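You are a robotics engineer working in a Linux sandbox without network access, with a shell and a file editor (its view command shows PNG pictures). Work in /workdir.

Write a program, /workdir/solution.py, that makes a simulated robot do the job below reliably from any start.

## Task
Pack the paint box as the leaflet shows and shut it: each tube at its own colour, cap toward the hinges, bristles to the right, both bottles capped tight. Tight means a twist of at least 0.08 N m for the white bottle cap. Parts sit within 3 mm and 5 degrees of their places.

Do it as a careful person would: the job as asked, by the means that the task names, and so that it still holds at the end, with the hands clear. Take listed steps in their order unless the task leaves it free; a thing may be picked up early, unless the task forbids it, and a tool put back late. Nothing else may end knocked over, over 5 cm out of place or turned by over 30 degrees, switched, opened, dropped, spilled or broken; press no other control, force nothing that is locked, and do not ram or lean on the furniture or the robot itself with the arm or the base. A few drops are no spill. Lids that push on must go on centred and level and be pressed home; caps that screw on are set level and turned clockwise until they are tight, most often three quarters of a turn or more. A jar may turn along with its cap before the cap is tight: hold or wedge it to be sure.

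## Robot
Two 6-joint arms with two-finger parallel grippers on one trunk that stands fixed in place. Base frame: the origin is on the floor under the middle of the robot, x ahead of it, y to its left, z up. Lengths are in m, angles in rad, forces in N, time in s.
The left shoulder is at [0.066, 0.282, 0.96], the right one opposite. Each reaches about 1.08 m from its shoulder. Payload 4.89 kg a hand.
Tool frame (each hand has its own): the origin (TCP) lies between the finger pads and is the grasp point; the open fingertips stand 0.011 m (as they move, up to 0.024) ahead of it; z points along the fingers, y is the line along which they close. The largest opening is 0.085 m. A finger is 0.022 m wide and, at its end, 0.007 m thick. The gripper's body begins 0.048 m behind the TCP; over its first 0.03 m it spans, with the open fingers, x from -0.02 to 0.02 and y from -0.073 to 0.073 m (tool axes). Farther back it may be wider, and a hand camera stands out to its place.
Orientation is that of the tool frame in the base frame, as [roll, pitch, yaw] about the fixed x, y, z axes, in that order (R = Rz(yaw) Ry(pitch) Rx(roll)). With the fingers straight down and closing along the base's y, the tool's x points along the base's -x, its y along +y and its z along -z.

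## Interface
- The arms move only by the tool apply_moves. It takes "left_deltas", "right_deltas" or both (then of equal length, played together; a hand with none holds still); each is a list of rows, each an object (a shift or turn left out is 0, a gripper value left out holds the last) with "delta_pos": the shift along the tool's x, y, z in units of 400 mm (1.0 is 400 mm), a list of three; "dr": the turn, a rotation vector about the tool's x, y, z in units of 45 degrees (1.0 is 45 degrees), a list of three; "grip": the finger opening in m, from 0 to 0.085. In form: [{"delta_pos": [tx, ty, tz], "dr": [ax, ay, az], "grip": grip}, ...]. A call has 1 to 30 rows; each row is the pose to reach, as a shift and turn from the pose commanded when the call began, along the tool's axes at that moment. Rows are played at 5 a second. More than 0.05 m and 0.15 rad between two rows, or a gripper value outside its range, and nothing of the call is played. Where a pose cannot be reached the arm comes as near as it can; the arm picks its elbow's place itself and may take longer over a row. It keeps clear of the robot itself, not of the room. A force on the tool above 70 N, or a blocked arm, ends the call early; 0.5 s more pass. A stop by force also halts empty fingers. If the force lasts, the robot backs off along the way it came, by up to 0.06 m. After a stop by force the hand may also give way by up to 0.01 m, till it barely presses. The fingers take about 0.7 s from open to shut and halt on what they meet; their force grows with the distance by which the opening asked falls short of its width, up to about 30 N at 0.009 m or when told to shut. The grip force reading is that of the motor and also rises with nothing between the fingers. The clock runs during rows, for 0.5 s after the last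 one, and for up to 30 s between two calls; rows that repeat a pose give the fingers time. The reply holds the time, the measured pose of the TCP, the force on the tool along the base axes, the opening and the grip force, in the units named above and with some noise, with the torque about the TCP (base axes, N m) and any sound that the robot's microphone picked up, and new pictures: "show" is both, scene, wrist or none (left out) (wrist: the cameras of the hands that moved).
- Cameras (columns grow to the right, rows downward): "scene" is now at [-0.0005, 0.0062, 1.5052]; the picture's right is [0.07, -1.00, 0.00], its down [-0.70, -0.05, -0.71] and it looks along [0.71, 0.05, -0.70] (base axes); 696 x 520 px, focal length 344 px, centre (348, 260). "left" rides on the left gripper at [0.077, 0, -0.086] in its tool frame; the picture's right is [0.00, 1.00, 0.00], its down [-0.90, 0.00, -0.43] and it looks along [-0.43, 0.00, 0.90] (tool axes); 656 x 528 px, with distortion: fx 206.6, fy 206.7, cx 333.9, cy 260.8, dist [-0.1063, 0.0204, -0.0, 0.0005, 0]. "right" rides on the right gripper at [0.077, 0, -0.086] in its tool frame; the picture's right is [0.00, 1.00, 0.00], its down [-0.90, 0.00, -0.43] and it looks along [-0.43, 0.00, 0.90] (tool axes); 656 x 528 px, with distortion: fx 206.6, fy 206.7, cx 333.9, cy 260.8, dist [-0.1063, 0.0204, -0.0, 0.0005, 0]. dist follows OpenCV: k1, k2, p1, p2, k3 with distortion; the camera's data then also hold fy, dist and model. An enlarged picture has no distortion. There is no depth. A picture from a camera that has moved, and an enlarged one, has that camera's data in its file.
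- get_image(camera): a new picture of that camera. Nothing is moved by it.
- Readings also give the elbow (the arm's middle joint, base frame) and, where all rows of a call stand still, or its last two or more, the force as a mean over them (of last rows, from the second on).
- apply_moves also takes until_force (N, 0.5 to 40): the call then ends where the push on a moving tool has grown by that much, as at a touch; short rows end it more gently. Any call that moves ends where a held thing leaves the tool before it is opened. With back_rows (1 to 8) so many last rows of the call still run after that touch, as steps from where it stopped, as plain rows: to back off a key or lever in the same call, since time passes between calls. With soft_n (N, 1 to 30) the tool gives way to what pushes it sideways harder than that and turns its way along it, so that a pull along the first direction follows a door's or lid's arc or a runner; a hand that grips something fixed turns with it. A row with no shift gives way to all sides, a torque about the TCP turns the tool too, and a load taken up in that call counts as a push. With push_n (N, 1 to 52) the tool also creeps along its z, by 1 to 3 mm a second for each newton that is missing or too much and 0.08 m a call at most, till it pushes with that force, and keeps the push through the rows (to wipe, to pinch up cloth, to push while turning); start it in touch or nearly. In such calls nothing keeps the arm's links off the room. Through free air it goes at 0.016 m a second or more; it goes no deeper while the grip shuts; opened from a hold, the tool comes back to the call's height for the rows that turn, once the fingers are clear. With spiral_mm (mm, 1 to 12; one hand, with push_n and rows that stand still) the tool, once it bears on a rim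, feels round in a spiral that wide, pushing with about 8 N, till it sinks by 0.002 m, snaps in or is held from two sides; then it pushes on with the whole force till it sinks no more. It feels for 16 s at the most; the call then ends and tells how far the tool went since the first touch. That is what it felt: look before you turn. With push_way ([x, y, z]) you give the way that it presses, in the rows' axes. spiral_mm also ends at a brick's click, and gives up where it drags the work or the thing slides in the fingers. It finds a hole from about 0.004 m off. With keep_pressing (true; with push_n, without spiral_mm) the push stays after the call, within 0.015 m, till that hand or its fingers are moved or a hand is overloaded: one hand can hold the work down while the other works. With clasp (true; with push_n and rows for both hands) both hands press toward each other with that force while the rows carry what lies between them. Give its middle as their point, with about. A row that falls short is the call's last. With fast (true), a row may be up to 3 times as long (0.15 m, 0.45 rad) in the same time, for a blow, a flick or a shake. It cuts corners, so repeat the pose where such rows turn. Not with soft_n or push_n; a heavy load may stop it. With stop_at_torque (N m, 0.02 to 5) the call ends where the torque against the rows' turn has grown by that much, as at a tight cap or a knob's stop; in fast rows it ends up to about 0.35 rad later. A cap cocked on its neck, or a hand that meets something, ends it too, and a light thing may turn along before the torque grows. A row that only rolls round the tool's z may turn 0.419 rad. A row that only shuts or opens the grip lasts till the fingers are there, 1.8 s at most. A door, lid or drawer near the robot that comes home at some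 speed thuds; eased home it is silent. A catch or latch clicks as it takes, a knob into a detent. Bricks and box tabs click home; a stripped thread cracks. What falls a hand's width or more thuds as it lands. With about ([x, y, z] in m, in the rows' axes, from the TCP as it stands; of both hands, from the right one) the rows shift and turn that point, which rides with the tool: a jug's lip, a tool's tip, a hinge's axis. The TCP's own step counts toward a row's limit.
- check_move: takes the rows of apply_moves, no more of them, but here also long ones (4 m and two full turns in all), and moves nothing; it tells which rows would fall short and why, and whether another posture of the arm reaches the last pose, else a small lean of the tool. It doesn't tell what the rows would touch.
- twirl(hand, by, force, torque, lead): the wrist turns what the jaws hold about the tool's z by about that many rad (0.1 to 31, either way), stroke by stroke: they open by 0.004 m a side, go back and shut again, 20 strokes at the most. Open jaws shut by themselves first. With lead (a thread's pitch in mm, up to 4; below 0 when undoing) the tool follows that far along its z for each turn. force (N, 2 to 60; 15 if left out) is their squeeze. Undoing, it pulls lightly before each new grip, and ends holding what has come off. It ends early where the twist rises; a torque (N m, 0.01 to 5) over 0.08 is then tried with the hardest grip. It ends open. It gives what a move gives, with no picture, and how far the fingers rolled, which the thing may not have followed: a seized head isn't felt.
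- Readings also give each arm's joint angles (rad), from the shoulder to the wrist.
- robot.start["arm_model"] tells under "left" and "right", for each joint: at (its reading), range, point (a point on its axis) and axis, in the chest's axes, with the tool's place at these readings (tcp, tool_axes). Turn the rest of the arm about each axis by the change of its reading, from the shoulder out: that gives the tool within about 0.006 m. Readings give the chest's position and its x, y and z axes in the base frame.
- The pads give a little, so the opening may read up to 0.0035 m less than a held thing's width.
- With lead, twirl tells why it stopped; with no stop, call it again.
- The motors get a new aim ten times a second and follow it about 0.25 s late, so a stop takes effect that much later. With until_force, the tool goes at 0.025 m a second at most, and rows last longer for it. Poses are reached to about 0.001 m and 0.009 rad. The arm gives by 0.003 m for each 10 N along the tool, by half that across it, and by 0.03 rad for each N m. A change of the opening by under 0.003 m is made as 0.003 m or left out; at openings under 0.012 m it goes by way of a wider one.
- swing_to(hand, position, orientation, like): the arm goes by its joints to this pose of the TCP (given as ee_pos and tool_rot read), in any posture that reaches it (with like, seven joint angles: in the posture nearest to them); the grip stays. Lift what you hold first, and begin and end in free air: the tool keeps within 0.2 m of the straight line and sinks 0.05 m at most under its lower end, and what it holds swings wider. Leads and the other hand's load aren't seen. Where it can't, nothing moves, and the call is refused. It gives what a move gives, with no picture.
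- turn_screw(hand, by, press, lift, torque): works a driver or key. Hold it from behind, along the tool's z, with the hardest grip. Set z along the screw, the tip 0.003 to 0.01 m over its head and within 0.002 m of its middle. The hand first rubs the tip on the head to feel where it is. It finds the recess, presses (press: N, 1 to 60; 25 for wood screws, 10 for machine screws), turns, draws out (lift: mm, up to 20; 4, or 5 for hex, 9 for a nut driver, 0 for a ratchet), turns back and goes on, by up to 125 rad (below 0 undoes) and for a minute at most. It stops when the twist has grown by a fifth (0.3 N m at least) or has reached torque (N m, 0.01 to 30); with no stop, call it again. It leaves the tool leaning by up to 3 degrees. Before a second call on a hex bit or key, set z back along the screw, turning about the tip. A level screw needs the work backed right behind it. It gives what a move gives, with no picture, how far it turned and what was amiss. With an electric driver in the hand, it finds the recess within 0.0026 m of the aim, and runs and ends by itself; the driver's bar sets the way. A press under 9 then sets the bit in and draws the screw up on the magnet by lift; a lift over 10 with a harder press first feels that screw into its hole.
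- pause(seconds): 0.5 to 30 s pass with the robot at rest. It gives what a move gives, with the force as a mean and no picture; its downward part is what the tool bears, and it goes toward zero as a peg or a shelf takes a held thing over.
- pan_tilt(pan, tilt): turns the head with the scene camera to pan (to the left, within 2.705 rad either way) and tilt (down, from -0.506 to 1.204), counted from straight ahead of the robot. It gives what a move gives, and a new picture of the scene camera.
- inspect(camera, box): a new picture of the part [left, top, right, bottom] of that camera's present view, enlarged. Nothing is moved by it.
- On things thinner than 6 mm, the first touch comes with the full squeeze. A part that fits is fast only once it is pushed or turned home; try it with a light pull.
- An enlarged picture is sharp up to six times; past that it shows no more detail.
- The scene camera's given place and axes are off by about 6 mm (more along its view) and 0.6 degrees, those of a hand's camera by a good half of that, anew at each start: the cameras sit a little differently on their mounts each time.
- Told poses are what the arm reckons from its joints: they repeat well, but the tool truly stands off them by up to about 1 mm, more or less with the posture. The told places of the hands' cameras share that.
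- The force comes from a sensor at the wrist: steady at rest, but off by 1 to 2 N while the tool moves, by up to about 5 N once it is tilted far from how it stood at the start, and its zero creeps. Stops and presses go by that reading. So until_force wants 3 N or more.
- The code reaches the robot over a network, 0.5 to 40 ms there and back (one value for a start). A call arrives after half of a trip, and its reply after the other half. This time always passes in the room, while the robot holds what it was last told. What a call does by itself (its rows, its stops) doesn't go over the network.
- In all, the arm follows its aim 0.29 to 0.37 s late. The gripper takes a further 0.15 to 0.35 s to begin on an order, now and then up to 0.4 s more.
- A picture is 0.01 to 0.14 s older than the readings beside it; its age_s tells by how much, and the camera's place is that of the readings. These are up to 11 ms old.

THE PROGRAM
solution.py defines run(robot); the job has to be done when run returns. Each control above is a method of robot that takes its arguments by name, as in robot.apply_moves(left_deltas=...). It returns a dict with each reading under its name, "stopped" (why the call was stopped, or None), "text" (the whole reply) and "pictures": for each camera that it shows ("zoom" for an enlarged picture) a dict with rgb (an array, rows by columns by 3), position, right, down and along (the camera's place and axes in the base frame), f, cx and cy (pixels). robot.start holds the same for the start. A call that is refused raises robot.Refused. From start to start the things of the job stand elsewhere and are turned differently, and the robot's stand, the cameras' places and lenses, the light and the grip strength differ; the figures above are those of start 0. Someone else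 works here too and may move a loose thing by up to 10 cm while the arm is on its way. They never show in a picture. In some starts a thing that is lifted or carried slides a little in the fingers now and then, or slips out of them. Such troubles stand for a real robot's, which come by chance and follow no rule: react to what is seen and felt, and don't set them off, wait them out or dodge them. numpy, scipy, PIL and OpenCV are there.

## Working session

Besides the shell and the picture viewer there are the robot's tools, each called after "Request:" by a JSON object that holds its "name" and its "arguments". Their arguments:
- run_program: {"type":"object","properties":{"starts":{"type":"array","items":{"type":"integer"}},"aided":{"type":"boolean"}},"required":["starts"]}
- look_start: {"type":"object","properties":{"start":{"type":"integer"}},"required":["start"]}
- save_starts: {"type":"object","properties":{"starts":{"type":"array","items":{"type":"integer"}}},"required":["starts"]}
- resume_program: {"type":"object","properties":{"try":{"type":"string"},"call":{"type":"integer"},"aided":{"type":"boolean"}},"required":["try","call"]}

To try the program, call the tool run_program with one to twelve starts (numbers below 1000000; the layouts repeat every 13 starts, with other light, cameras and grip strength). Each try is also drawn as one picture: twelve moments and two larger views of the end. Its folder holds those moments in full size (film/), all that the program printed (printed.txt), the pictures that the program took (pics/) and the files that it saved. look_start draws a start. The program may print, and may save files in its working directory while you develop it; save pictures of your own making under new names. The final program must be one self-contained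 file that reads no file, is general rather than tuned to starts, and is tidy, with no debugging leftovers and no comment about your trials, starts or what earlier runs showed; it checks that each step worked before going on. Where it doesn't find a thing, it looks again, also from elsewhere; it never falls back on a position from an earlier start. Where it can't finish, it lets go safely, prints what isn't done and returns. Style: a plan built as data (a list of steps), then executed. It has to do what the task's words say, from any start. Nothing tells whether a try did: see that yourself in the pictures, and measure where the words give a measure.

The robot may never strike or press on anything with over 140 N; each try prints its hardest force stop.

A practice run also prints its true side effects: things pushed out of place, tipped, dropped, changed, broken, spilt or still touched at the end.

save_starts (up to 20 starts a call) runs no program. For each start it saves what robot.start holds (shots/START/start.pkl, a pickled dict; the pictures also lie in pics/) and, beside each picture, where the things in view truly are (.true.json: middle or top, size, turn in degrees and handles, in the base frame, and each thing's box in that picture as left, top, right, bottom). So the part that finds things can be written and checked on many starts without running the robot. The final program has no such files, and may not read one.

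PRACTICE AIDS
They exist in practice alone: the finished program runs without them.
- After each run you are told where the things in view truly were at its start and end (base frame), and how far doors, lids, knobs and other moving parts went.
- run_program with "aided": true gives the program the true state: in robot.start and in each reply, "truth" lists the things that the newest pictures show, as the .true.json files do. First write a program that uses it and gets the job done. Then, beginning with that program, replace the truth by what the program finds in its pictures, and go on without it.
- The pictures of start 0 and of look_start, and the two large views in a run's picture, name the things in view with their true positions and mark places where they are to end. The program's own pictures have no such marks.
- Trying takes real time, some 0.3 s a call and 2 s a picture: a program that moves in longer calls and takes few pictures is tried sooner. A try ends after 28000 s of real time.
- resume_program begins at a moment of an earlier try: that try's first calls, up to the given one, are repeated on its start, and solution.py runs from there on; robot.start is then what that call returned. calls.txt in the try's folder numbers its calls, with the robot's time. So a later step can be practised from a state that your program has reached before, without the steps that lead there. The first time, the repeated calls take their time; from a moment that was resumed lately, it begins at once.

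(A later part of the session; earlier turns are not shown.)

```bash
cd /workdir; cat src/30_vision.py src/35_search.py
```

```text
# ---------------------------------------------------------------------------------- pictures

def tints(rgb):
    """Colours as brightness, red over green and green over blue, all as logarithms."""
    return np.log(rgb.astype(np.float32) + 10) @ np.float32([[0.35, 1, 0], [0.45, -1, 1], [0.2, 0, -1]])


class View:
    """An enlarged picture with its camera, and with what hides things in it."""

    def __init__(self, picture, camera, screens=()):
        self.rgb, self.camera, self.screens = picture['rgb'], camera, list(screens)
        self.f, self.centre = picture['f'], np.array([picture['cx'], picture['cy']]) - 0.5
        self.size = np.array(self.rgb.shape[1::-1])
        self.tints = tints(cv2.GaussianBlur(self.rgb, (0, 0), 0.8))
        self.tones = cv2.GaussianBlur(np.sqrt(self.rgb.astype(np.float32) + 4), (0, 0), 0.9)

    def project(self, points, camera=None):
        local = apply(inv(self.camera if camera is None else camera), points)
        return local[..., :2] / np.maximum(local[..., 2:], 1e-3) * self.f + self.centre

    def rays(self, pixels):
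        flat = (np.asarray(pixels, float) - self.centre) / self.f
        return np.concatenate([flat, np.ones_like(flat[..., :1])], axis=-1) @ self.camera[:3, :3].T

    def lift(self, pixels, height):
        """Where the rays through these pixels come down to a height."""
        rays = self.rays(pixels)
        return self.camera[:3, 3] + rays * (height - self.camera[2, 3]) / np.minimum(rays[..., 2:], -1e-3)

    def inside(self, pixels, border=3):
        return np.all((pixels > border) & (pixels < self.size - 1 - border), axis=-1)

    def among(self, things):
        """The same view, with these shapes as further screens."""
        view = copy.copy(self)
        view.screens = self.screens + list(things)
        return view

    def open_to(self, points):
        """Which points are in the picture and behind none of its screens."""
        free = self.inside(self.project(points))
        for shape, T in self.screens:
            if free.any():
                eye = apply(inv(T), self.camera[:3, 3])
                free[free] = shape.cast(eye, apply(inv(T), points[free]) - eye)[0] > 0.997
        return free

    def uncovered(self, things):
        """A mask of the picture that is 0 on and just round these shapes, and 1 elsewhere."""
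        mask = np.ones(self.rgb.shape[:2], np.float32)
        for shape, T in things:
            for solid in shape.solids:
                corners = np.clip(self.project(apply(T, solid.corners)), -9000, 9000)
                cv2.fillConvexPoly(mask, cv2.convexHull(np.int32(corners.round())), 0)
        return cv2.erode(mask, np.ones((5, 5)))


def sample(image, pixels):
    pixels = pixels.astype(np.float32)
    return cv2.remap(image, pixels[..., 0], pixels[..., 1], cv2.INTER_LINEAR, borderMode=cv2.BORDER_REPLICATE)


def outline(view, shape, T, most=1200):
    """The edge points of a shape that should show in a view: their indices, pixels, normals in the picture and worth.

    A crease is worth less than a silhouette, and nothing if it is too close to one to be told from it.
    """
    eye = apply(inv(T), view.camera[:3, 3])
    rays = shape.points - eye
    face_a, face_b = np.sum(rays * shape.side_a, axis=1) < 0, np.sum(rays * shape.side_b, axis=1) < 0
    index = np.flatnonzero((face_a != face_b) | (face_a & shape.crease))
    index = index[view.inside(view.project(apply(T, shape.points[index])))]
    index = index[::1 + len(index) // (3 * most)]
    if len(index) == 0:
        return index, np.zeros((0, 2)), np.zeros((0, 2)), np.zeros(0)
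    rays, across = rays[index], unit(np.cross(rays[index], shape.tangents[index]))
    length = np.linalg.norm(rays, axis=1)
    beside = [rays + across * step for size in (0.25 * MM, 3.5 * length[:, None] / view.f) for step in (size, -size)]
    reach, which, normal = (np.stack(np.split(found, 4)) for found in shape.cast(eye, np.vstack(beside)))
    depth = (np.minimum(reach[:2], 9) - 1) * length
    colours = np.array([solid.colour for solid in shape.solids] + ['nothing'])[which]
    crease = (colours[0] != colours[1]) | (np.sum(normal[0] * normal[1], axis=1) < 0.88)
    silhouette = np.abs(depth[0] - depth[1]) > 3 * MM
    keep = (depth.min(0) > -2.5 * MM) & (depth.max(0) > -0.6 * MM) & (silhouette | crease & (which.min(0) >= 0))
    if keep.any():
        keep[keep] = view.open_to(apply(T, shape.points[index[keep]]))
    index = index[keep]
    pixels = view.project(apply(T, shape.points[index]))
    along = unit(view.project(apply(T, shape.points[index] + shape.tangents[index] * MM)) - pixels)
    return index, pixels, along[:, ::-1] * (1, -1), np.where(silhouette, 1.0, 0.6)[keep]


def evened(shape, index, worth):
    """The worth of edge points, raised for those that run in a direction in which few do."""
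    ways = np.abs(shape.tangents[index]).argmax(1)
    return worth / np.sqrt(np.bincount(ways, worth)[ways])


def match(view, shape, T, reach):
    """Pair a shape's edge points with the nearest clear edges of a view, up to `reach` m away."""
    index, pixels, normals, worth = outline(view, shape, T)
    if len(index) == 0:
        return index, pixels, normals, worth, worth
    depth = apply(inv(view.camera) @ T, shape.points[index])[:, 2]
    span = max(2.5, reach * view.f / np.median(depth))
    steps = np.arange(-np.ceil(span) - 2, np.ceil(span) + 3)
    line = pixels[:, None] + steps[:, None] * normals[:, None]
    aside = normals[:, None, ::-1] * (1.5, -1.5)
    tones = (sample(view.tones, line) + sample(view.tones, line + aside) + sample(view.tones, line - aside)) / 3
    slope = np.linalg.norm(tones[:, 2:] - tones[:, :-2], axis=2) / 2
    peak = (slope[:, 1:-1] >= slope[:, :-2]) & (slope[:, 1:-1] > slope[:, 2:])
    merit = peak * np.sqrt(slope[:, 1:-1]) * np.exp(-0.7 * (steps[2:-2] / span) ** 2)
    best, rows = merit.argmax(1) + 1, np.arange(len(index))
    before, top, after = (slope[rows, best + k] for k in (-1, 0, 1))
    offset = steps[best + 1] + np.clip(0.5 * (before - after) / np.minimum(before - 2 * top + after, -1e-6), -1, 1)
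    strength = top ** 2 / (top ** 2 + 0.25 ** 2) * (merit.max(1) > 0)
    return index, pixels + offset[:, None] * normals, normals, worth, strength


def likeliest(views, shape, T, frame, spans):
    """The pose near T at which a shape's outline meets the most edges, within spans along and about a frame's axes."""
    lever = np.linalg.norm(apply(inv(frame) @ T, shape.corners), axis=1).max()
    steps = np.repeat([0.6 * MM, 0.8 * MM / lever], 3)
    counts = np.minimum(np.array(spans) // steps, 16).astype(int)
    grid = np.array(list(itertools.product(*[np.linspace(-1, 1, 2 * count + 1) * (count > 0) for count in counts])))
    turns, shifts = Rotation.from_rotvec(grid[:, 3:] * spans[3:]).as_matrix(), grid[:, None, :3] * spans[:3]
    score = np.zeros(len(grid))
    for view in views:
        index, _, normals, worth = outline(view, shape, T)
        if len(index):
            worth, few = evened(shape, index, worth), slice(None, None, 1 + len(index) // 160)
            moved = apply(frame, apply(inv(frame) @ T, shape.points[index[few]]) @ turns.transpose(0, 2, 1) + shifts)
            pixels, across = view.project(moved), normals[few] * max(1.0, 0.4 * MM * view.f / gap(view.camera, T)[0])
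            for rows in np.array_split(np.arange(len(grid)), 1 + len(grid) // 9000):
                rise = sample(view.tones, pixels[rows] + across) - sample(view.tones, pixels[rows] - across)
                rise = np.einsum('ijk,ijk->ij', rise, rise)
                score[rows] += rise / (rise + 1) @ worth[few]
    best = np.argmax(score * (1 - 0.06 * np.sum(grid ** 2, axis=1)) - 1e-9 * np.abs(grid).sum(1))
    return frame @ nudge(grid[best] * spans) @ inv(frame) @ T


def sight_planes(view, shape, T, reach):
    """A shape's edge points, the planes through the camera and the edges seen near them, and their weights."""
    index, pixels, normals, worth, strength = match(view, shape, T, reach)
    planes = unit(np.c_[normals, -np.sum(normals * (pixels - view.centre), axis=1) / view.f])
    return shape.points[index], planes, worth * strength


def robust_step(slopes, misses, weights, reach, x, doubt):
    """One Gauss-Newton step that pays little heed to edges far off, with x held to zero within its doubt."""
    weights = weights / (1 + (misses / (0.5 * reach)) ** 2) ** 2 / (0.6 * MM) ** 2
    stiffness = slopes.T @ (slopes * weights[:, None]) + np.diag(np.square(doubt, dtype=float) ** -1)
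    return x - np.linalg.solve(stiffness, slopes.T @ (misses * weights) + x / np.square(doubt))


def fit(views, shape, T, doubt, reach, axes=np.eye(3)):
    """The pose near T at which a shape's outline lies on the views' edges.

    doubt tells how far T may be off along and about the given axes; edges are first sought within reach.
    """
    anchor = pose(T[:3, 3], axes)
    local, x = inv(anchor) @ T, np.zeros(6)
    for reach in np.geomspace(reach, 0.6 * MM, 2 + int(np.log(reach / (0.6 * MM)) / 0.45)):
        points, planes, levels, weights = [], [], [], []
        for view in views:
            seen, normals, weight = sight_planes(view, shape, anchor @ nudge(x) @ local, reach)
            camera = inv(anchor) @ view.camera
            points.append(apply(local, seen))
            planes.append(normals @ camera[:3, :3].T)
            levels.append(planes[-1] @ camera[:3, 3])
            weights.append(weight)
        points, planes, levels, weights = map(np.concatenate, (points, planes, levels, weights))
        for _ in range(4):
            moved = apply(nudge(x), points)
            slopes = np.c_[planes, np.cross(moved - x[:3], planes)]
            x = robust_step(slopes, np.sum(moved * planes, axis=1) - levels, weights, reach, x, doubt)
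    return anchor @ nudge(x) @ local


def calibrate(views, pads, box):
    """Where a camera sits on its hand, from its views of the box and one of the finger pads."""
    fingers = pad_shape(pads.opening)
    sights = [(view, BOX.shape, 0.1, 0.01) for view in views] + [(pads, fingers, 1.0, 0.0015)]
    doubt = np.r_[0.02, 0.02, 0.001, 0.001, 0.001, 0.1, 0.004, 0.004, 0.007, 0.007, 0.007, 0.007]

    def placed(view, x):
        return view.tool if view is pads else box @ nudge(x[:6])

    def misses(x):
        return np.concatenate([np.sum(apply(inv(view.tool @ MOUNT @ nudge(x[6:])) @ placed(view, x), points) * planes, axis=1)
                               for view, points, planes, _ in pairs])

    offsets = np.mgrid[-4:5:4, -4:5:4, -12:13:4].reshape(3, -1).T * MM @ MOUNT[:3, :3].T
    trials = [fit([pads], fingers, pads.tool @ shift(*offset), [0.005] * 3 + [1e-5] * 3, 2.5 * MM) for offset in offsets]
    seeming = max(trials, key=lambda T: support([pads], fingers, T))
    x = np.r_[np.zeros(6), six_of(inv(MOUNT) @ inv(seeming) @ pads.tool @ MOUNT)]
    for reach in np.array([10, 7, 5, 3.5, 2.5, 2, 1.5, 1, 0.7, 0.6]) * MM:
        pairs = []
        for view, shape, worth, farthest in sights:
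            view.camera = view.tool @ MOUNT @ nudge(x[6:])
            points, planes, weights = sight_planes(view, shape, placed(view, x), min(reach, farthest))
            pairs.append((view, points, planes, weights * worth))
        for _ in range(3):
            now = misses(x)
            slopes = np.stack([(misses(x + 1e-6 * way) - now) / 1e-6 for way in np.eye(12)], axis=1)
            x = robust_step(slopes, now, np.concatenate([pair[3] for pair in pairs]), reach, x, doubt)
    return MOUNT @ nudge(x[6:])


def surface_tints(view, shape, T, most=400):
    """The colours that a view shows on a shape's faces, with the names of the colours due there."""
    pixels = view.project(apply(T, shape.corners))
    low, high = np.maximum(pixels.min(0), 0), np.minimum(pixels.max(0), view.size)
    if np.any(high <= low):
        return np.zeros((0, 3)), np.zeros(0, str)
    step = max(1.0, np.sqrt(np.prod(high - low) / (4 * most)))
    pixels = np.mgrid[low[0]:high[0]:step, low[1]:high[1]:step].reshape(2, -1).T
    eye, rays = view.camera[:3, 3], view.rays(pixels)
    reach, which, normal = shape.cast(apply(inv(T), eye), rays @ T[:3, :3])
    keep = (which >= 0) & (np.sum(normal * unit(rays @ T[:3, :3]), axis=1) < -0.35)
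    keep[keep] = view.open_to(eye + rays[keep] * reach[keep, None])
    columns, rows = pixels[keep].round().astype(int).T
    names = np.array([solid.colour for solid in shape.solids])[which[keep]]
    outward = np.sum(normal[keep] * apply(inv(T), eye + rays[keep] * reach[keep, None]), axis=1) > 0
    return view.tints[rows, columns], np.where((names == 'steel') & outward, 'mirror', names)


def edges_borne(views, shape, T, known=()):
    """The worth of each edge point that a shape should show at a pose, and from 0 to 1 how well the views show it.

    Points that fall on the outlines of known things tell nothing, and are left out.
    """
    borne = []
    for view, others in itertools.zip_longest(views, known):
        index, pixels, normals, worth, strength = match(view, shape, T, 0.6 * MM)
        points = apply(T, shape.points[index])
        miss, scale = np.linalg.norm(view.project(points) - pixels, axis=1), view.f / gap(view.camera, T)[0]
        strength = strength / (1 + (miss / max(0.9, 0.45 * MM * scale)) ** 4)
        telling = np.ones(len(index), bool)
        if others is not None:
            apart = (view.project(points)[:, None] - others[0]) / scale
            telling = ~np.any((np.abs(normals @ others[1].T) > 0.9) & (np.linalg.norm(apart, axis=2) < 3.5 * MM)
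                              & (np.abs(np.sum(apart * others[1], axis=2)) < 1.5 * MM), axis=1)
        borne.append((index[telling], worth[telling], strength[telling]))
    return map(np.concatenate, zip(*borne))


def outlines(view, things):
    """The pixels and normals of the edges that these things should show in a view."""
    return [np.vstack(column) for column in zip(*[outline(view, shape, T)[1:3] for shape, T in things])]


def support(views, shape, T, known=()):
    """From 0 to 1, how well the views show a shape's edges at a pose."""
    index, worth, strength = edges_borne(views, shape, T, known)
    worth = evened(shape, index, worth) if len(index) else worth
    return worth @ strength / (worth.sum() + 1.5)


def explained(views, shape, T):
    """How many of the views' edges a shape explains at a pose, bold ones twice, less a fine for those that are not there."""
    _, worth, strength = edges_borne(views, shape, T)
    return worth @ (strength + strength / (6 - 5 * strength) - 0.6)


# ---------------------------------------------------------------------------------- finding things

PAINTS = {'white': (0.42, 0.03, 0.02), 'yellow': (0.05, 0.17, 1.14), 'ochre': (0, 0.28, 0.5),
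          'orange': (-0.24, 0.76, 0.48), 'crimson': (-0.34, 0.78, -0.1), 'violet': (-0.36, 0.34, -0.55),
          'blue': (-0.5, -0.42, -0.48), 'umber': (-0.55, 0.25, 0.16)}
TINTS = {**PAINTS, 'mat': (-0.1, 0, 0), 'label': (0.1, 0.06, 0.07), 'black': (-1.0, 0.04, 0.01),
         'amber': (-0.75, 0.43, 0.43), 'beech': (-0.15, 0.23, 0.28), 'walnut': (-0.65, 0.27, 0.17),
         'bristle': (0.05, 0.14, 0.2), 'steel': (-0.2, 0.06, 0.08)}
EITHER = {'paint': list(PAINTS), 'mirror': ['steel', 'beech']}
MAT_GREY = np.float32([4.98, 0.02, 0.06])


def likeness(seen, colour):
    """From 0 to 1, how well tints (counted from the mat's grey) agree with a named colour."""
    if colour in EITHER:
        return np.max([likeness(seen, name) for name in EITHER[colour]], axis=0)
    due = np.float32(TINTS[colour])
    slack = np.r_[0.55 if colour in ('steel', 'label', 'beech') else 0.4, 0.07 + 0.3 * np.abs(due[1:])].astype(np.float32)
    return 1 / (1 + 0.5 * np.sum(((seen - due) / slack) ** 2, axis=-1) ** 2 / 2)


def grade(views, shape, T, grey, paint='paint', known=()):
    """From 0 to 1, how well the views bear out a shape at a pose: by its edges, and by its colours."""
    agreement = {}
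    for view in views:
        seen, names = surface_tints(view, shape, T)
        shadow = np.float32([0.5 * (gap(view.camera, T)[0] < 0.24), 0, 0])
        for name in set(names) - {'any'}:
            lit, shaded = (likeness(seen[names == name] - grey + lift, paint if name == 'paint' else name) for lift in (0, shadow))
            agreement.setdefault(name, []).extend(np.maximum(lit, shaded))
    if not agreement:
        return 0.0
    colour = np.average([np.mean(a) for a in agreement.values()], weights=[len(a) ** 0.5 for a in agreement.values()])
    return support(views, shape, T, known) * min(1.0, colour / 0.7)


@functools.lru_cache(maxsize=None)
def stencil(kind, lie):
    """What a thing shows from above: edge points with their directions, and face points with their colours."""
    T = kind.lies[lie][0]
    blank = {'rgb': np.zeros((500, 500, 3), np.uint8), 'f': 240 * 3 / kind.radius, 'cx': 250, 'cy': 250}
    view = View(blank, pose((0, 0, 3)) @ turn('x', np.pi))
    index, _, normals, _ = outline(view, kind.shape, T)
    edges, angles = apply(T, kind.shape.points[index]), np.arctan2(-normals[:, 1], normals[:, 0])
    rays = view.rays(np.mgrid[0:500:4, 0:500:4].reshape(2, -1).T)
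    reach, which, _ = kind.shape.cast(apply(inv(T), view.camera[:3, 3]), rays @ T[:3, :3])
    names = np.array([solid.colour for solid in kind.shape.solids] + ['any'])[which]
    faces = []
    for name in sorted(set(names) - {'any'}):
        points = view.camera[:3, 3] + rays[names == name] * reach[names == name, None]
        faces += [(points[i], name) for i in np.linspace(0, len(points) - 1, 16).astype(int)[2:-2]]
    groups = [np.flatnonzero((np.cos(2 * angles) > 0) == way) for way in (True, False)]
    share = (110 if kind is BOX else 44) / sum(len(group) ** 0.5 for group in groups)
    chosen = np.concatenate([group[scattered(edges[group], share * len(group) ** 0.5)] for group in groups])
    return edges[chosen], angles[chosen], faces


def scattered(points, count):
    """The indices of so many points that lie far apart."""
    chosen, nearest = [], np.full(len(points), np.inf)
    while len(chosen) < min(count, len(points)):
        chosen.append(int(nearest.argmax()))
        nearest = np.minimum(nearest, np.linalg.norm(points - points[chosen[-1]], axis=1))
    return chosen


class Chart:
    """Views laid flat over a part of the table, as maps of their edges and colours at any height."""

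    def __init__(self, views, low, high, cell, grey, level=MAT_TOP + 3 * MM):
        self.views, self.low, self.cell, self.grey, self.level = views, np.array(low), cell, grey, level
        self.size = np.ceil((np.array(high) - low) / cell).astype(int)
        self.flats, self.maps = [self.flatten(view) for view in views], {}

    def flatten(self, view):
        cells = np.mgrid[:2 * self.size[0], :2 * self.size[1]].transpose(1, 2, 0)
        points = np.dstack([self.low + cells * self.cell / 2, np.full(cells.shape[:2], self.level)])
        pixels = view.project(points)
        blur = 0.2 * self.cell * view.f / (view.camera[2, 3] - self.level)
        tones = sample(cv2.GaussianBlur(2 * view.tones - view.tones.mean(2, keepdims=True), (0, 0), blur), pixels)
        dx, dy = (cv2.Sobel(tones, -1, *order, scale=1 / 8) for order in ((0, 1), (1, 0)))
        xx, xy, yy = (np.sum(a * b, axis=2) for a, b in ((dx, dx), (dx, dy), (dy, dy)))
        slopes = [np.sqrt(np.maximum(xx * c * c + 2 * xy * c * s + yy * s * s, 0))
                  for c, s in np.float32([(np.cos(a), np.sin(a)) for a in np.arange(8) * np.pi / 8])]
        layers = {'tints': sample(view.tints, pixels) - self.grey, 'pixels': pixels,
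                  'seen': view.inside(pixels, 1) * sample(view.uncovered(view.screens), pixels)}
        crest, square = xx + yy, np.ones((3, 3))
        crest = crest > 0.7 * cv2.dilate(crest, square)
        for way in range(8):
            clear = crest * np.maximum(slopes[way] - 1.3 * slopes[way - 4], 0) ** 2
            layers[way] = cv2.blur(cv2.dilate(clear / (clear + 0.12), square), (3, 3))
        return layers

    def blank_out(self, things):
        """Leave out of later searches what these shapes cover."""
        for view, layers in zip(self.views, self.flats):
            layers['seen'] *= sample(view.uncovered(things), layers['pixels'])
        self.maps = {}

    def map(self, what, height):
        """How strongly each cell shows an edge in one of eight directions, or a named colour, as 0 to 255."""
        step = round((height - self.level) / (2 * self.cell))
        if (what, step) not in self.maps:
            total, seen = 0, 0
            for view, layers in zip(self.views, self.flats):
                if what not in layers:
                    layers[what] = likeness(layers['tints'], what)
                above = view.camera[2, 3] - self.level
                scale = above / (above - step * 2 * self.cell)
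                foot = (view.camera[:2, 3] - self.low) * 2 / self.cell * (1 - scale)
                warp = np.array([[2 * scale, 0, foot[1]], [0, 2 * scale, foot[0]]])
                strength, inside = (cv2.warpAffine(layers[name], warp, self.size[::-1], flags=cv2.WARP_INVERSE_MAP | 1)
                                    for name in (what, 'seen'))
                total, seen = total + strength * inside, seen + inside
            self.maps[what, step] = np.uint16(255 * total / np.maximum(seen, 1))
        return self.maps[what, step]

    def gather(self, marks, T):
        """For each cell, the mean of the maps under a thing's marks if it stood there."""
        total = np.zeros(self.size, np.uint16)
        points = apply(T, [point for point, _ in marks])
        for (i, j), height, (_, what) in zip(np.round(points[:, :2] / self.cell).astype(int), points[:, 2], marks):
            rows, columns = self.size - (abs(i), abs(j))
            if rows > 0 and columns > 0:
                total[max(-i, 0):, max(-j, 0):][:rows, :columns] += self.map(what, height)[max(i, 0):, max(j, 0):][:rows, :columns]
        return total * np.float32(1 / 255 / len(marks))

    def search(self, kind, height, most, allowed=None):
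        """The likeliest poses of a kind of thing that stands on a level at that height, with their scores.

        allowed tells for an array of places whether the thing's middle may be there.
        """
        found, places = [], self.low + self.cell * np.mgrid[:self.size[0], :self.size[1]].transpose(1, 2, 0)
        for lie, (resting, fold) in enumerate(kind.lies):
            edges, angles, faces = stencil(kind, lie)
            count = int(np.ceil(2 * np.pi / fold * kind.radius / (1.5 * self.cell))) if fold else 1
            best, yaws = np.zeros(self.size, np.float32), np.zeros(self.size, np.float32)
            for yaw in np.arange(count) * 2 * np.pi / max(fold, 1) / count:
                T = shift(z=height) @ turn('z', yaw)
                ways = np.round((angles + yaw) / (np.pi / 8)).astype(int) % 8
                score = self.gather(list(zip(edges, ways.tolist())), T) * self.gather(faces, T)
                np.putmask(yaws, score > best, yaw)
                np.maximum(best, score, out=best)
            if allowed:
                best *= allowed(places)
            peaks = np.argwhere((best == cv2.dilate(best, np.ones((15, 15)))) & (best > 0.03))
            found += [(best[i, j], pose((*places[i, j], height)) @ turn('z', yaws[i, j]) @ resting)
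                      for i, j in peaks[np.argsort(-best[tuple(peaks.T)])[:most]]]
        return sorted(found, key=lambda pair: -pair[0])


def name_paints(seen, paints):
    """Which of the paints each of these tints is, no paint twice."""
    distances = np.linalg.norm((np.array(seen)[:, None] - [PAINTS[paint] for paint in paints]) * (0.4, 1, 1), axis=2)
    return [paints[index] for index in linear_sum_assignment(distances ** 2)[1]]
```

```bash
cd /workdir; cat src/40_kin.py src/50_arm.py src/55_scene.py
```

```text
# ---------------------------------------------------------------------------------- the arms' reach

class Linkage:
    """An arm's joints for poses of its tool, with the elbow up and the wrist turned outward."""

    def __init__(self, model, chest):
        points, axes = np.array(model['point']), np.array(model['axis'])
        self.base, across = points[0] + chest, axes[1]

        def planar(v):
            return np.linalg.norm(v - across * (v @ across))

        self.upper, self.fore = planar(points[3] - points[1]), planar(points[4] - points[3])
        wrist = points[6] + axes[6] * ((points[5] - points[6]) @ axes[6])
        self.offset = (wrist - points[0]) @ across
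        self.knuckle = planar(wrist - points[4])
        self.tool = np.linalg.norm(wrist - model['tcp'])

    def solve(self, T):
        """For one pose or many: the reach to spare (negative where a joint forbids it), the wrist's roll,
        and the line of the links from the elbow to the gripper."""
        x, y, z, tcp = (T[..., :3, column] for column in range(4))
        wrist = tcp - self.tool * z
        flat = np.linalg.norm(wrist[..., :2] - self.base[:2], axis=-1)
        pan = np.arctan2(wrist[..., 1] - self.base[1], wrist[..., 0] - self.base[0])
        pan = pan - np.arcsin(self.offset / np.maximum(flat, 0.2))
        across = np.stack([-np.sin(pan), np.cos(pan), 0 * pan], axis=-1)
        outward = unit(np.cross(z, across))
        joint = wrist - self.offset * across - self.knuckle * outward
        length = np.linalg.norm(joint - self.base, axis=-1, keepdims=True)
        way = (joint - self.base) / length
        along = np.clip((self.upper ** 2 - self.fore ** 2 + length ** 2) / (2 * length), 0, self.upper)
        elbow = self.base + way * along + np.cross(way, across) * np.sqrt(self.upper ** 2 - along ** 2)
        roll = np.arctan2(np.sum(outward * y, axis=-1), -np.sum(outward * x, axis=-1))
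        allowed = (flat > 0.3) & (np.abs(roll) < 2.88) & (np.abs(np.sum(z * across, axis=-1)) < 0.93)
        links = np.stack([elbow - 0.025 * across, joint - 0.025 * across, joint + self.offset * across, wrist, tcp - 0.2 * z], axis=-2)
        return np.where(allowed, self.upper + self.fore - length[..., 0], -1.0), roll, links


# ---------------------------------------------------------------------------------- moving an arm

class Trouble(Exception):
    """A step did not go as it should."""


class Rig:
    """The robot with its newest readings."""

    def __init__(self, robot):
        self.robot, self.state, self.lenses = robot, dict(robot.start), robot.start['pictures']
        self.arms = self.left, self.right = Arm(self, 'left'), Arm(self, 'right')
        self.left.other, self.right.other = self.right, self.left

    def call(self, control, **arguments):
        reply = getattr(self.robot, control)(**arguments)
        self.state.update(reply)
        return reply


class Arm:
    def __init__(self, rig, name):
        self.rig, self.name = rig, name
        self.linkage = Linkage(rig.state['arm_model'][name], np.array(rig.state['chest position']))
        self.aim, self.mount = self.pose, MOUNT
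        self.other = self.held = self.in_hand = self.held_width = None

    def read(self, what):
        return np.array(self.rig.state[f'{self.name}_{what}'])

    @property
    def pose(self):
        return pose(self.read('ee_pos'), Rotation.from_euler('xyz', self.read('tool_rot')).as_matrix())

    @property
    def width(self):
        return float(self.read('gripper_width'))

    def hand(self):
        return hand_shape(round(self.width / MM)), self.pose

    def spare(self, T):
        return self.linkage.solve(T)[0]

    def between(self, A, B, step=0.045, swing=0.135):
        """Poses from A to B, round the way that the wrist's range allows."""
        (yaw_a, lean_a), (yaw_b, lean_b) = yaw_and_lean(A), yaw_and_lean(B)
        change = (yaw_b - yaw_a + np.pi) % (2 * np.pi) - np.pi
        rolls = self.linkage.solve(np.array([A, B]))[1]
        change += 2 * np.pi * np.round((rolls[0] - rolls[1] - change) / (2 * np.pi))
        angle = np.hypot(change, np.linalg.norm(lean_b - lean_a)) * (1 + 0.3 * np.linalg.norm([lean_a, lean_b], axis=1).max())
        count = int(np.ceil(max(gap(A, B)[0] / step, angle / swing, 1)))
        return [tool_pose(A[:3, 3] + (B[:3, 3] - A[:3, 3]) * part, yaw_a + change * part, lean_a + (lean_b - lean_a) * part)
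                for part in np.arange(1, count + 1) / count]

    def path(self, *poses, **limits):
        return [T for A, B in zip((self.aim,) + poses, poses) for T in self.between(A, B, **limits) + [B]]

    def rows(self, poses, grip=None):
        rows = []
        for T in poses:
            six = six_of(inv(self.aim) @ T)
            rows.append({'delta_pos': (six[:3] / 0.4).tolist(), 'dr': (six[3:] / (45 * DEG)).tolist()})
            if grip is not None:
                rows[-1]['grip'] = float(np.clip(grip, 0, OPEN))
        return rows

    def play(self, poses, grip=None, **options):
        """Run through poses; returns why the arm stopped early, or None."""
        poses = list(poses)
        while poses:
            count = next((i for i, T in enumerate(poses[:30]) if gap(self.aim, T)[1] > 2.9), 30)
            part, poses = poses[:count], poses[count:]
            reply = self.rig.call('apply_moves', **{self.name + '_deltas': self.rows(part, grip)}, **options)
            if reply['stopped'] or gap(part[-1], self.pose)[0] > 0.012:
                self.aim = self.pose
                return reply['stopped'] or 'fell short'
            self.aim = part[-1]
        return None

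    def move(self, *poses, grip=None, **options):
        """Go through poses in free air and come to rest."""
        stopped = self.play(self.path(*poses), grip, **options)
        if stopped:
            raise Trouble(f'the {self.name} arm was stopped: {stopped}')

    def steer(self, T, within=0.25 * MM):
        """Go to a pose close by and correct for the joints' friction."""
        self.move(T)
        for _ in range(3):
            off, askew = gap(self.pose, T)
            if max(off, 0.1 * askew) < within:
                break
            self.move(self.aim @ inv(self.pose) @ T)
        self.aim = T

    def feel(self, T, force=4, step=0.005):
        """Go slowly to a pose, or until something is touched; tells how far short of it the tool is."""
        way = unit((T - self.aim)[:3, 3])
        self.play(self.path(T, step=step), until_force=force)
        return (T - self.pose)[:3, 3] @ way

    def press(self, T, force):
        """Shift sideways to over or under a pose, while pushing straight down."""
        level = pose((*T[:2, 3], self.aim[2, 3]), T[:3, :3])
        self.rig.call('apply_moves', **{self.name + '_deltas': self.rows(self.path(level, step=MM) + [level] * 2)},
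                      push_n=force, push_way=(-UP @ self.aim[:3, :3]).tolist())
        self.aim = pose((*T[:2, 3], self.pose[2, 3]), T[:3, :3])

    def jaws(self, opening):
        self.play([self.aim] * 2, opening)

    def twirl(self, **settings):
        reply = self.rig.call('twirl', hand=self.name, **settings)
        self.aim = self.pose
        return reply

    def look(self, points, margin=0.01):
        """An enlarged picture that holds these points."""
        local = apply(inv(self.pose @ self.mount), points)
        flat = np.vstack([(local[:, :2] + side * margin) / np.maximum(local[:, 2:], 0.03) for side in (-1, 1)])
        flat[:, 1] = np.minimum(flat[:, 1], 0.62)
        lens, square = self.rig.lenses[self.name], np.sum(flat ** 2, axis=1, keepdims=True)
        size = np.array(lens['rgb'].shape[1::-1])
        pixels = flat * (1 + lens['dist'][0] * square + lens['dist'][1] * square ** 2) * lens['f'] + (lens['cx'], lens['cy'])
        low, high = np.clip([pixels.min(0), pixels.max(0)], 0, size)
        half = np.clip(np.max((high - low) / size), 1 / 6, 1) * size / 2
        middle = np.clip((low + high) / 2, half, size - half)
        box = np.round(np.r_[middle - half, middle + half]).astype(int).tolist()
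        picture, tool = self.rig.call('inspect', camera=self.name, box=box)['pictures']['zoom'], self.pose
        view = View(picture, tool @ self.mount, [(finger_screen(round(self.width / MM)), tool), self.other.hand()])
        view.tool, view.opening = tool, round(self.width / MM, 1)
        return view


# ---------------------------------------------------------------------------------- what is where

# How far a pose may be off, along and about three axes, before it is fitted to pictures.
ANYHOW = [6 * MM, 6 * MM, 6 * MM, 15 * DEG, 15 * DEG, 10 * DEG]
RESTING = [3 * MM, 3 * MM, 1.5 * MM, 2 * DEG, 2 * DEG, 5 * DEG]
LYING = [3 * MM, 3 * MM, 0.25 * MM, 0.05 * DEG, 0.05 * DEG, 5 * DEG]
FLAT = [3 * MM, 3 * MM, 1 * MM, 0.03 * DEG, 0.03 * DEG, 1 * DEG]
GRIPPED = [1 * MM, 1 * MM, 0.25 * MM, 0.3 * DEG, 0.1 * DEG, 0.3 * DEG]
SLID = [8 * MM, 1 * MM, 8 * MM, 0.5 * DEG, 15 * DEG, 0.5 * DEG]
HINGED = [0.05 * MM, 0.05 * MM, 0.05 * MM, 10 * DEG, 0.01 * DEG, 0.01 * DEG]
SEEN = 0.36


class Part:
    def __init__(self, kind, paint='paint'):
        self.kind, self.shape, self.paint = kind, kind.shape, paint
        self.pose, self.last_seen, self.searches = None, None, 0
        self.name = kind.name if paint == 'paint' else f'{paint} {kind.name}'

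    def corners(self, T=None):
        return apply(self.pose if T is None else T, self.shape.corners)

    def lose(self):
        self.pose, self.last_seen = None, self.pose


class Scene:
    """The poses of the bench, the box and the parts, as last seen."""

    def __init__(self):
        self.bench = self.box = None
        self.lid, self.grey, self.mirages = 95 * DEG, MAT_GREY, []
        self.tubes = {paint: Part(TUBE, paint) for paint in PAINTS}
        self.bottles, self.caps, self.brushes = ([Part(kind) for _ in range(count)]
                                                 for kind, count in ((BOTTLE, 2), (CAP, 2), (BRUSH, 3)))
        self.bar, self.divider, self.dipper = Part(BAR), Part(DIVIDER), Part(DIPPER)
        self.parts = [*self.tubes.values(), *self.bottles, *self.brushes, *self.caps, self.bar, self.divider, self.dipper]

    def case(self, box=None):
        box = self.box if box is None else box
        return [(BOX.shape, box), (LID, box @ hinged(self.lid))]

    def loose(self, *but):
        return [(part.shape, part.pose) for part in self.parts if part.pose is not None and part not in but]

    def things(self, *but):
        return [(BENCH, self.bench)] + self.case() + self.loose(*but)

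    def within(self, frame, places, half, middle=(0, 0)):
        """Which places lie over a rectangle of a frame."""
        return np.all(np.abs((places[..., :2] - frame[:2, 3]) @ frame[:2, :2] - middle) < half, axis=-1)

    def in_box(self, T):
        return self.within(self.box, T[:3, 3], (0.16, 0.102)) and T[2, 3] < MAT_TOP + 0.065

    def move_box(self, box):
        """The box is now here, and so is what lies in it."""
        for part in self.parts:
            if part.pose is not None and self.in_box(part.pose):
                part.pose = box @ inv(self.box) @ part.pose
        self.box = box

    def find_bench(self, views):
        """Find the mat, and take its grey as the measure of all colours."""
        found = Chart(views, *TABLE_CORNERS, 5 * MM, self.grey).search(MAT, TABLE_TOP, 1)
        if not found:
            raise Trouble('the mat is not in sight')
        T = found[0][1]
        self.bench = levelled(fit(views, MAT.shape, T @ turn('z', np.pi * (T[1, 0] > 0)), FLAT, 10 * MM), MAT_TOP)
        seen = np.vstack([surface_tints(view, MAT.shape, self.bench)[0] for view in views])
        self.grey = np.median(seen[likeness(seen - MAT_GREY, 'mat') > 0.3], axis=0) - np.float32(TINTS['mat'])

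    def find_box(self, views):
        found = Chart(views, *TABLE_CORNERS, 5 * MM, self.grey).search(BOX, MAT_TOP, 3)
        if not found:
            raise Trouble('the box is not in sight')
        boxes = [fit(views, BOX.shape, T, FLAT, 8 * MM) for _, T in found]
        self.move_box(levelled(max(boxes, key=lambda T: grade(views, BOX.shape, T, self.grey)), MAT_TOP))

    def refit_box(self, views, reach=3 * MM):
        """Follow the box by a small shift; tells whether it was still there."""
        views = [view.among(self.case()[1:] + self.loose()) for view in views]
        box = fit(views, BOX.shape, levelled(self.box, MAT_TOP), FLAT, reach)
        there = grade(views, BOX.shape, box, self.grey) > 0.3
        if there:
            self.move_box(box)
        return there

    def refit_lid(self, views):
        lid = fit(views, LID, self.box @ hinged(self.lid), HINGED, 8 * MM, self.box[:3, :3])
        self.lid = -six_of(inv(self.box) @ lid)[3]

    def squared(self, kind, T):
        """A round thing's pose, spun about its axis so that its y lies level or along the bench."""
        if not kind.round:
            return T
        y = np.cross(UP, T[:3, 2]) if np.hypot(*T[:2, 2]) > 0.1 else np.cross(T[:3, 2], self.bench[:3, 0])
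        return pose(T[:3, 3], np.stack([np.cross(unit(y), T[:3, 2]), unit(y), T[:3, 2]], axis=1))

    def laid(self, kind, T):
        """The pose nearest to T at which a thing lies flat, and on the mat or the table if it is close to one."""
        T = self.squared(kind, T)
        resting, twin = max(((lie, twin) for lie, _ in kind.lies for twin in kind.twins),
                            key=lambda pair: pair[0][2, :3] @ (T @ pair[1])[2, :3])
        foot = T @ twin @ inv(resting)
        height = min((MAT_TOP, TABLE_TOP), key=lambda level: abs(level - foot[2, 3]))
        height = height if abs(height - foot[2, 3]) < 4 * MM else foot[2, 3]
        flat = levelled(foot, height) @ resting
        return pose((*T[:2, 3], flat[2, 3]), flat[:3, :3])

    def grade(self, views, part, T, known=()):
        return grade(views, part.shape, T, self.grey, part.paint, known)

    def clear_views(self, views, part):
        return [view.among(self.case() + self.loose(part) + [(FIXTURES, self.bench)]) for view in views]

    def nearby(self, views, part, T, doubt):
        """The pose of a part that is within a few mm of T."""
        T = likeliest(views, part.shape, T, pose(T[:3, 3]), [8 * MM, 8 * MM, 0, 0, 0, 5 * DEG * (not part.kind.round)])
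        return fit(views, part.shape, T, doubt, 1.5 * MM)

    def settled(self, views, part, T):
        """The grade and pose of a part that is about at T. It lies flat unless the views speak against that."""
        def best_fit(T):
            fits = [self.nearby(views, part, self.laid(part.kind, T), LYING), fit(views, part.shape, T, ANYHOW, 4 * MM),
                    fit(views, part.shape, self.nearby(views, part, T, RESTING), ANYHOW, 2 * MM)]
            return fits[np.argmax([self.grade(views, part, U) * trust for U, trust in zip(fits, (1, 0.86, 0.86))])]

        views = self.clear_views(views, part)
        T = best_fit(T)
        if part.kind.round:
            T = max((T, best_fit(T @ OVERTURNED)), key=lambda U: explained(views, part.shape, U))
        return self.grade(views, part, T), self.squared(part.kind, T)

    def chart(self, views, low, high, *but):
        """A map of a piece of the table, without what is known to be there already."""
        chart = Chart(views, low, high, 2 * MM, self.grey)
        chart.blank_out(self.case() + self.loose(*but) + [(BACKDROP, self.bench)])
        return chart

    def candidates(self, chart, part, count=1):
        """Where things like this part seem to lie on the table, with their grades, the best first."""
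        def on_mat(places):
            return self.within(self.bench, places, (0.445, 0.175))

        def on_table(places):
            return self.within(self.bench, places, (0.59, 0.35), (0, 0.095)) & ~self.within(self.bench, places, (0.42, 0.15))

        levels = [(MAT_TOP, on_mat), (TABLE_TOP, on_table)] + [(MAT_TOP + 0.012, on_mat)] * (part.kind is BRUSH)
        found = [pair for height, allowed in levels for pair in chart.search(part.kind, height, count + 8, allowed)]
        found = sorted(found, key=lambda pair: -pair[0])[:2 * count + 10]
        return self.borne_out(chart.views, part, found + [(1.0, self.bench @ STAND)] * (part.kind is DIVIDER), RESTING)

    def borne_out(self, views, part, found, doubt):
        """Fit and grade the poses that a search has found, and leave out those at which other things are."""
        views, graded, kept = self.clear_views(views, part), [], []
        others = self.case() + self.loose(part) + [(FIXTURES, self.bench), (MAT.shape, self.bench)]
        known = [outlines(view, others) for view in views]
        for score, T in found:
            T = fit(views, part.shape, T, doubt, 3 * MM)
            trust = score ** 0.2 * (1 if self.within(self.bench, T[:3, 3], (0.445, 0.175)) else 0.8)
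            trust *= 0.6 ** sum(kind is part.kind and gap(T, U)[0] < 0.015 for kind, U in self.mirages)
            trust *= 0.8 if part.kind.round and T[2, 2] < 0.5 else 1
            if room(part.shape, T, self.things(part)[1:]) > -3.5 * MM:
                graded.append((self.grade(views, part, T, known), trust, self.squared(part.kind, T)))
        for mark, _, T in sorted(graded, key=lambda entry: -entry[0] * entry[1]):
            if room(part.shape, T, [(part.shape, U) for _, U in kept]) > 1 * MM:
                kept.append((mark, T))
        return kept

    def find_near(self, views, part, place):
        """Find a part that has fallen or been moved, on the table or on any level of the box."""
        chart = Chart(views, place[:2] - 0.14 - part.kind.radius, place[:2] + 0.14 + part.kind.radius, 2 * MM, self.grey)
        chart.blank_out([(BACKDROP, self.bench)])
        found = [pair for height in MAT_TOP + np.array([-12, 0, 6, 12, 18, 26, 34]) * MM
                 for pair in chart.search(part.kind, height, 6)]
        known = [other.pose for other in self.parts if other.kind is part.kind and other.pose is not None]
        found = [(score, T) for score, T in found if all(gap(T, U)[0] > 0.008 for U in known)]
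        graded = self.borne_out(views, part, sorted(found, key=lambda pair: -pair[0])[:30], ANYHOW)
        part.pose = next((T for mark, T in graded if mark > SEEN), None)

    def find_parts(self, views):
        """Find all parts whose places are not known, the plainest kinds first."""
        chart = self.chart(views, *TABLE_CORNERS)
        for kind in (TUBE, BOTTLE, BRUSH, CAP, BAR, DIVIDER, DIPPER):
            missing = [part for part in self.parts if part.kind is kind and part.pose is None]
            if not missing:
                continue
            poses = [T for mark, T in self.candidates(chart, Part(kind), len(missing))[:len(missing)] if mark > 0.2]
            if kind is TUBE and poses:
                paints = name_paints([self.paint_of(views, T) for T in poses], [part.paint for part in missing])
                missing = [self.tubes[paint] for paint in paints]
            for part, T in zip(missing, poses):
                part.pose = T
            chart.blank_out([(kind.shape, T) for T in poses] + [(REST, self.bench)] * (kind is BRUSH))

    def paint_of(self, views, T):
        seen, names = map(np.concatenate, zip(*[surface_tints(view.among(self.case()), TUBE.shape, T) for view in views]))
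        return np.median(seen[names == 'paint'], axis=0) - self.grey
```

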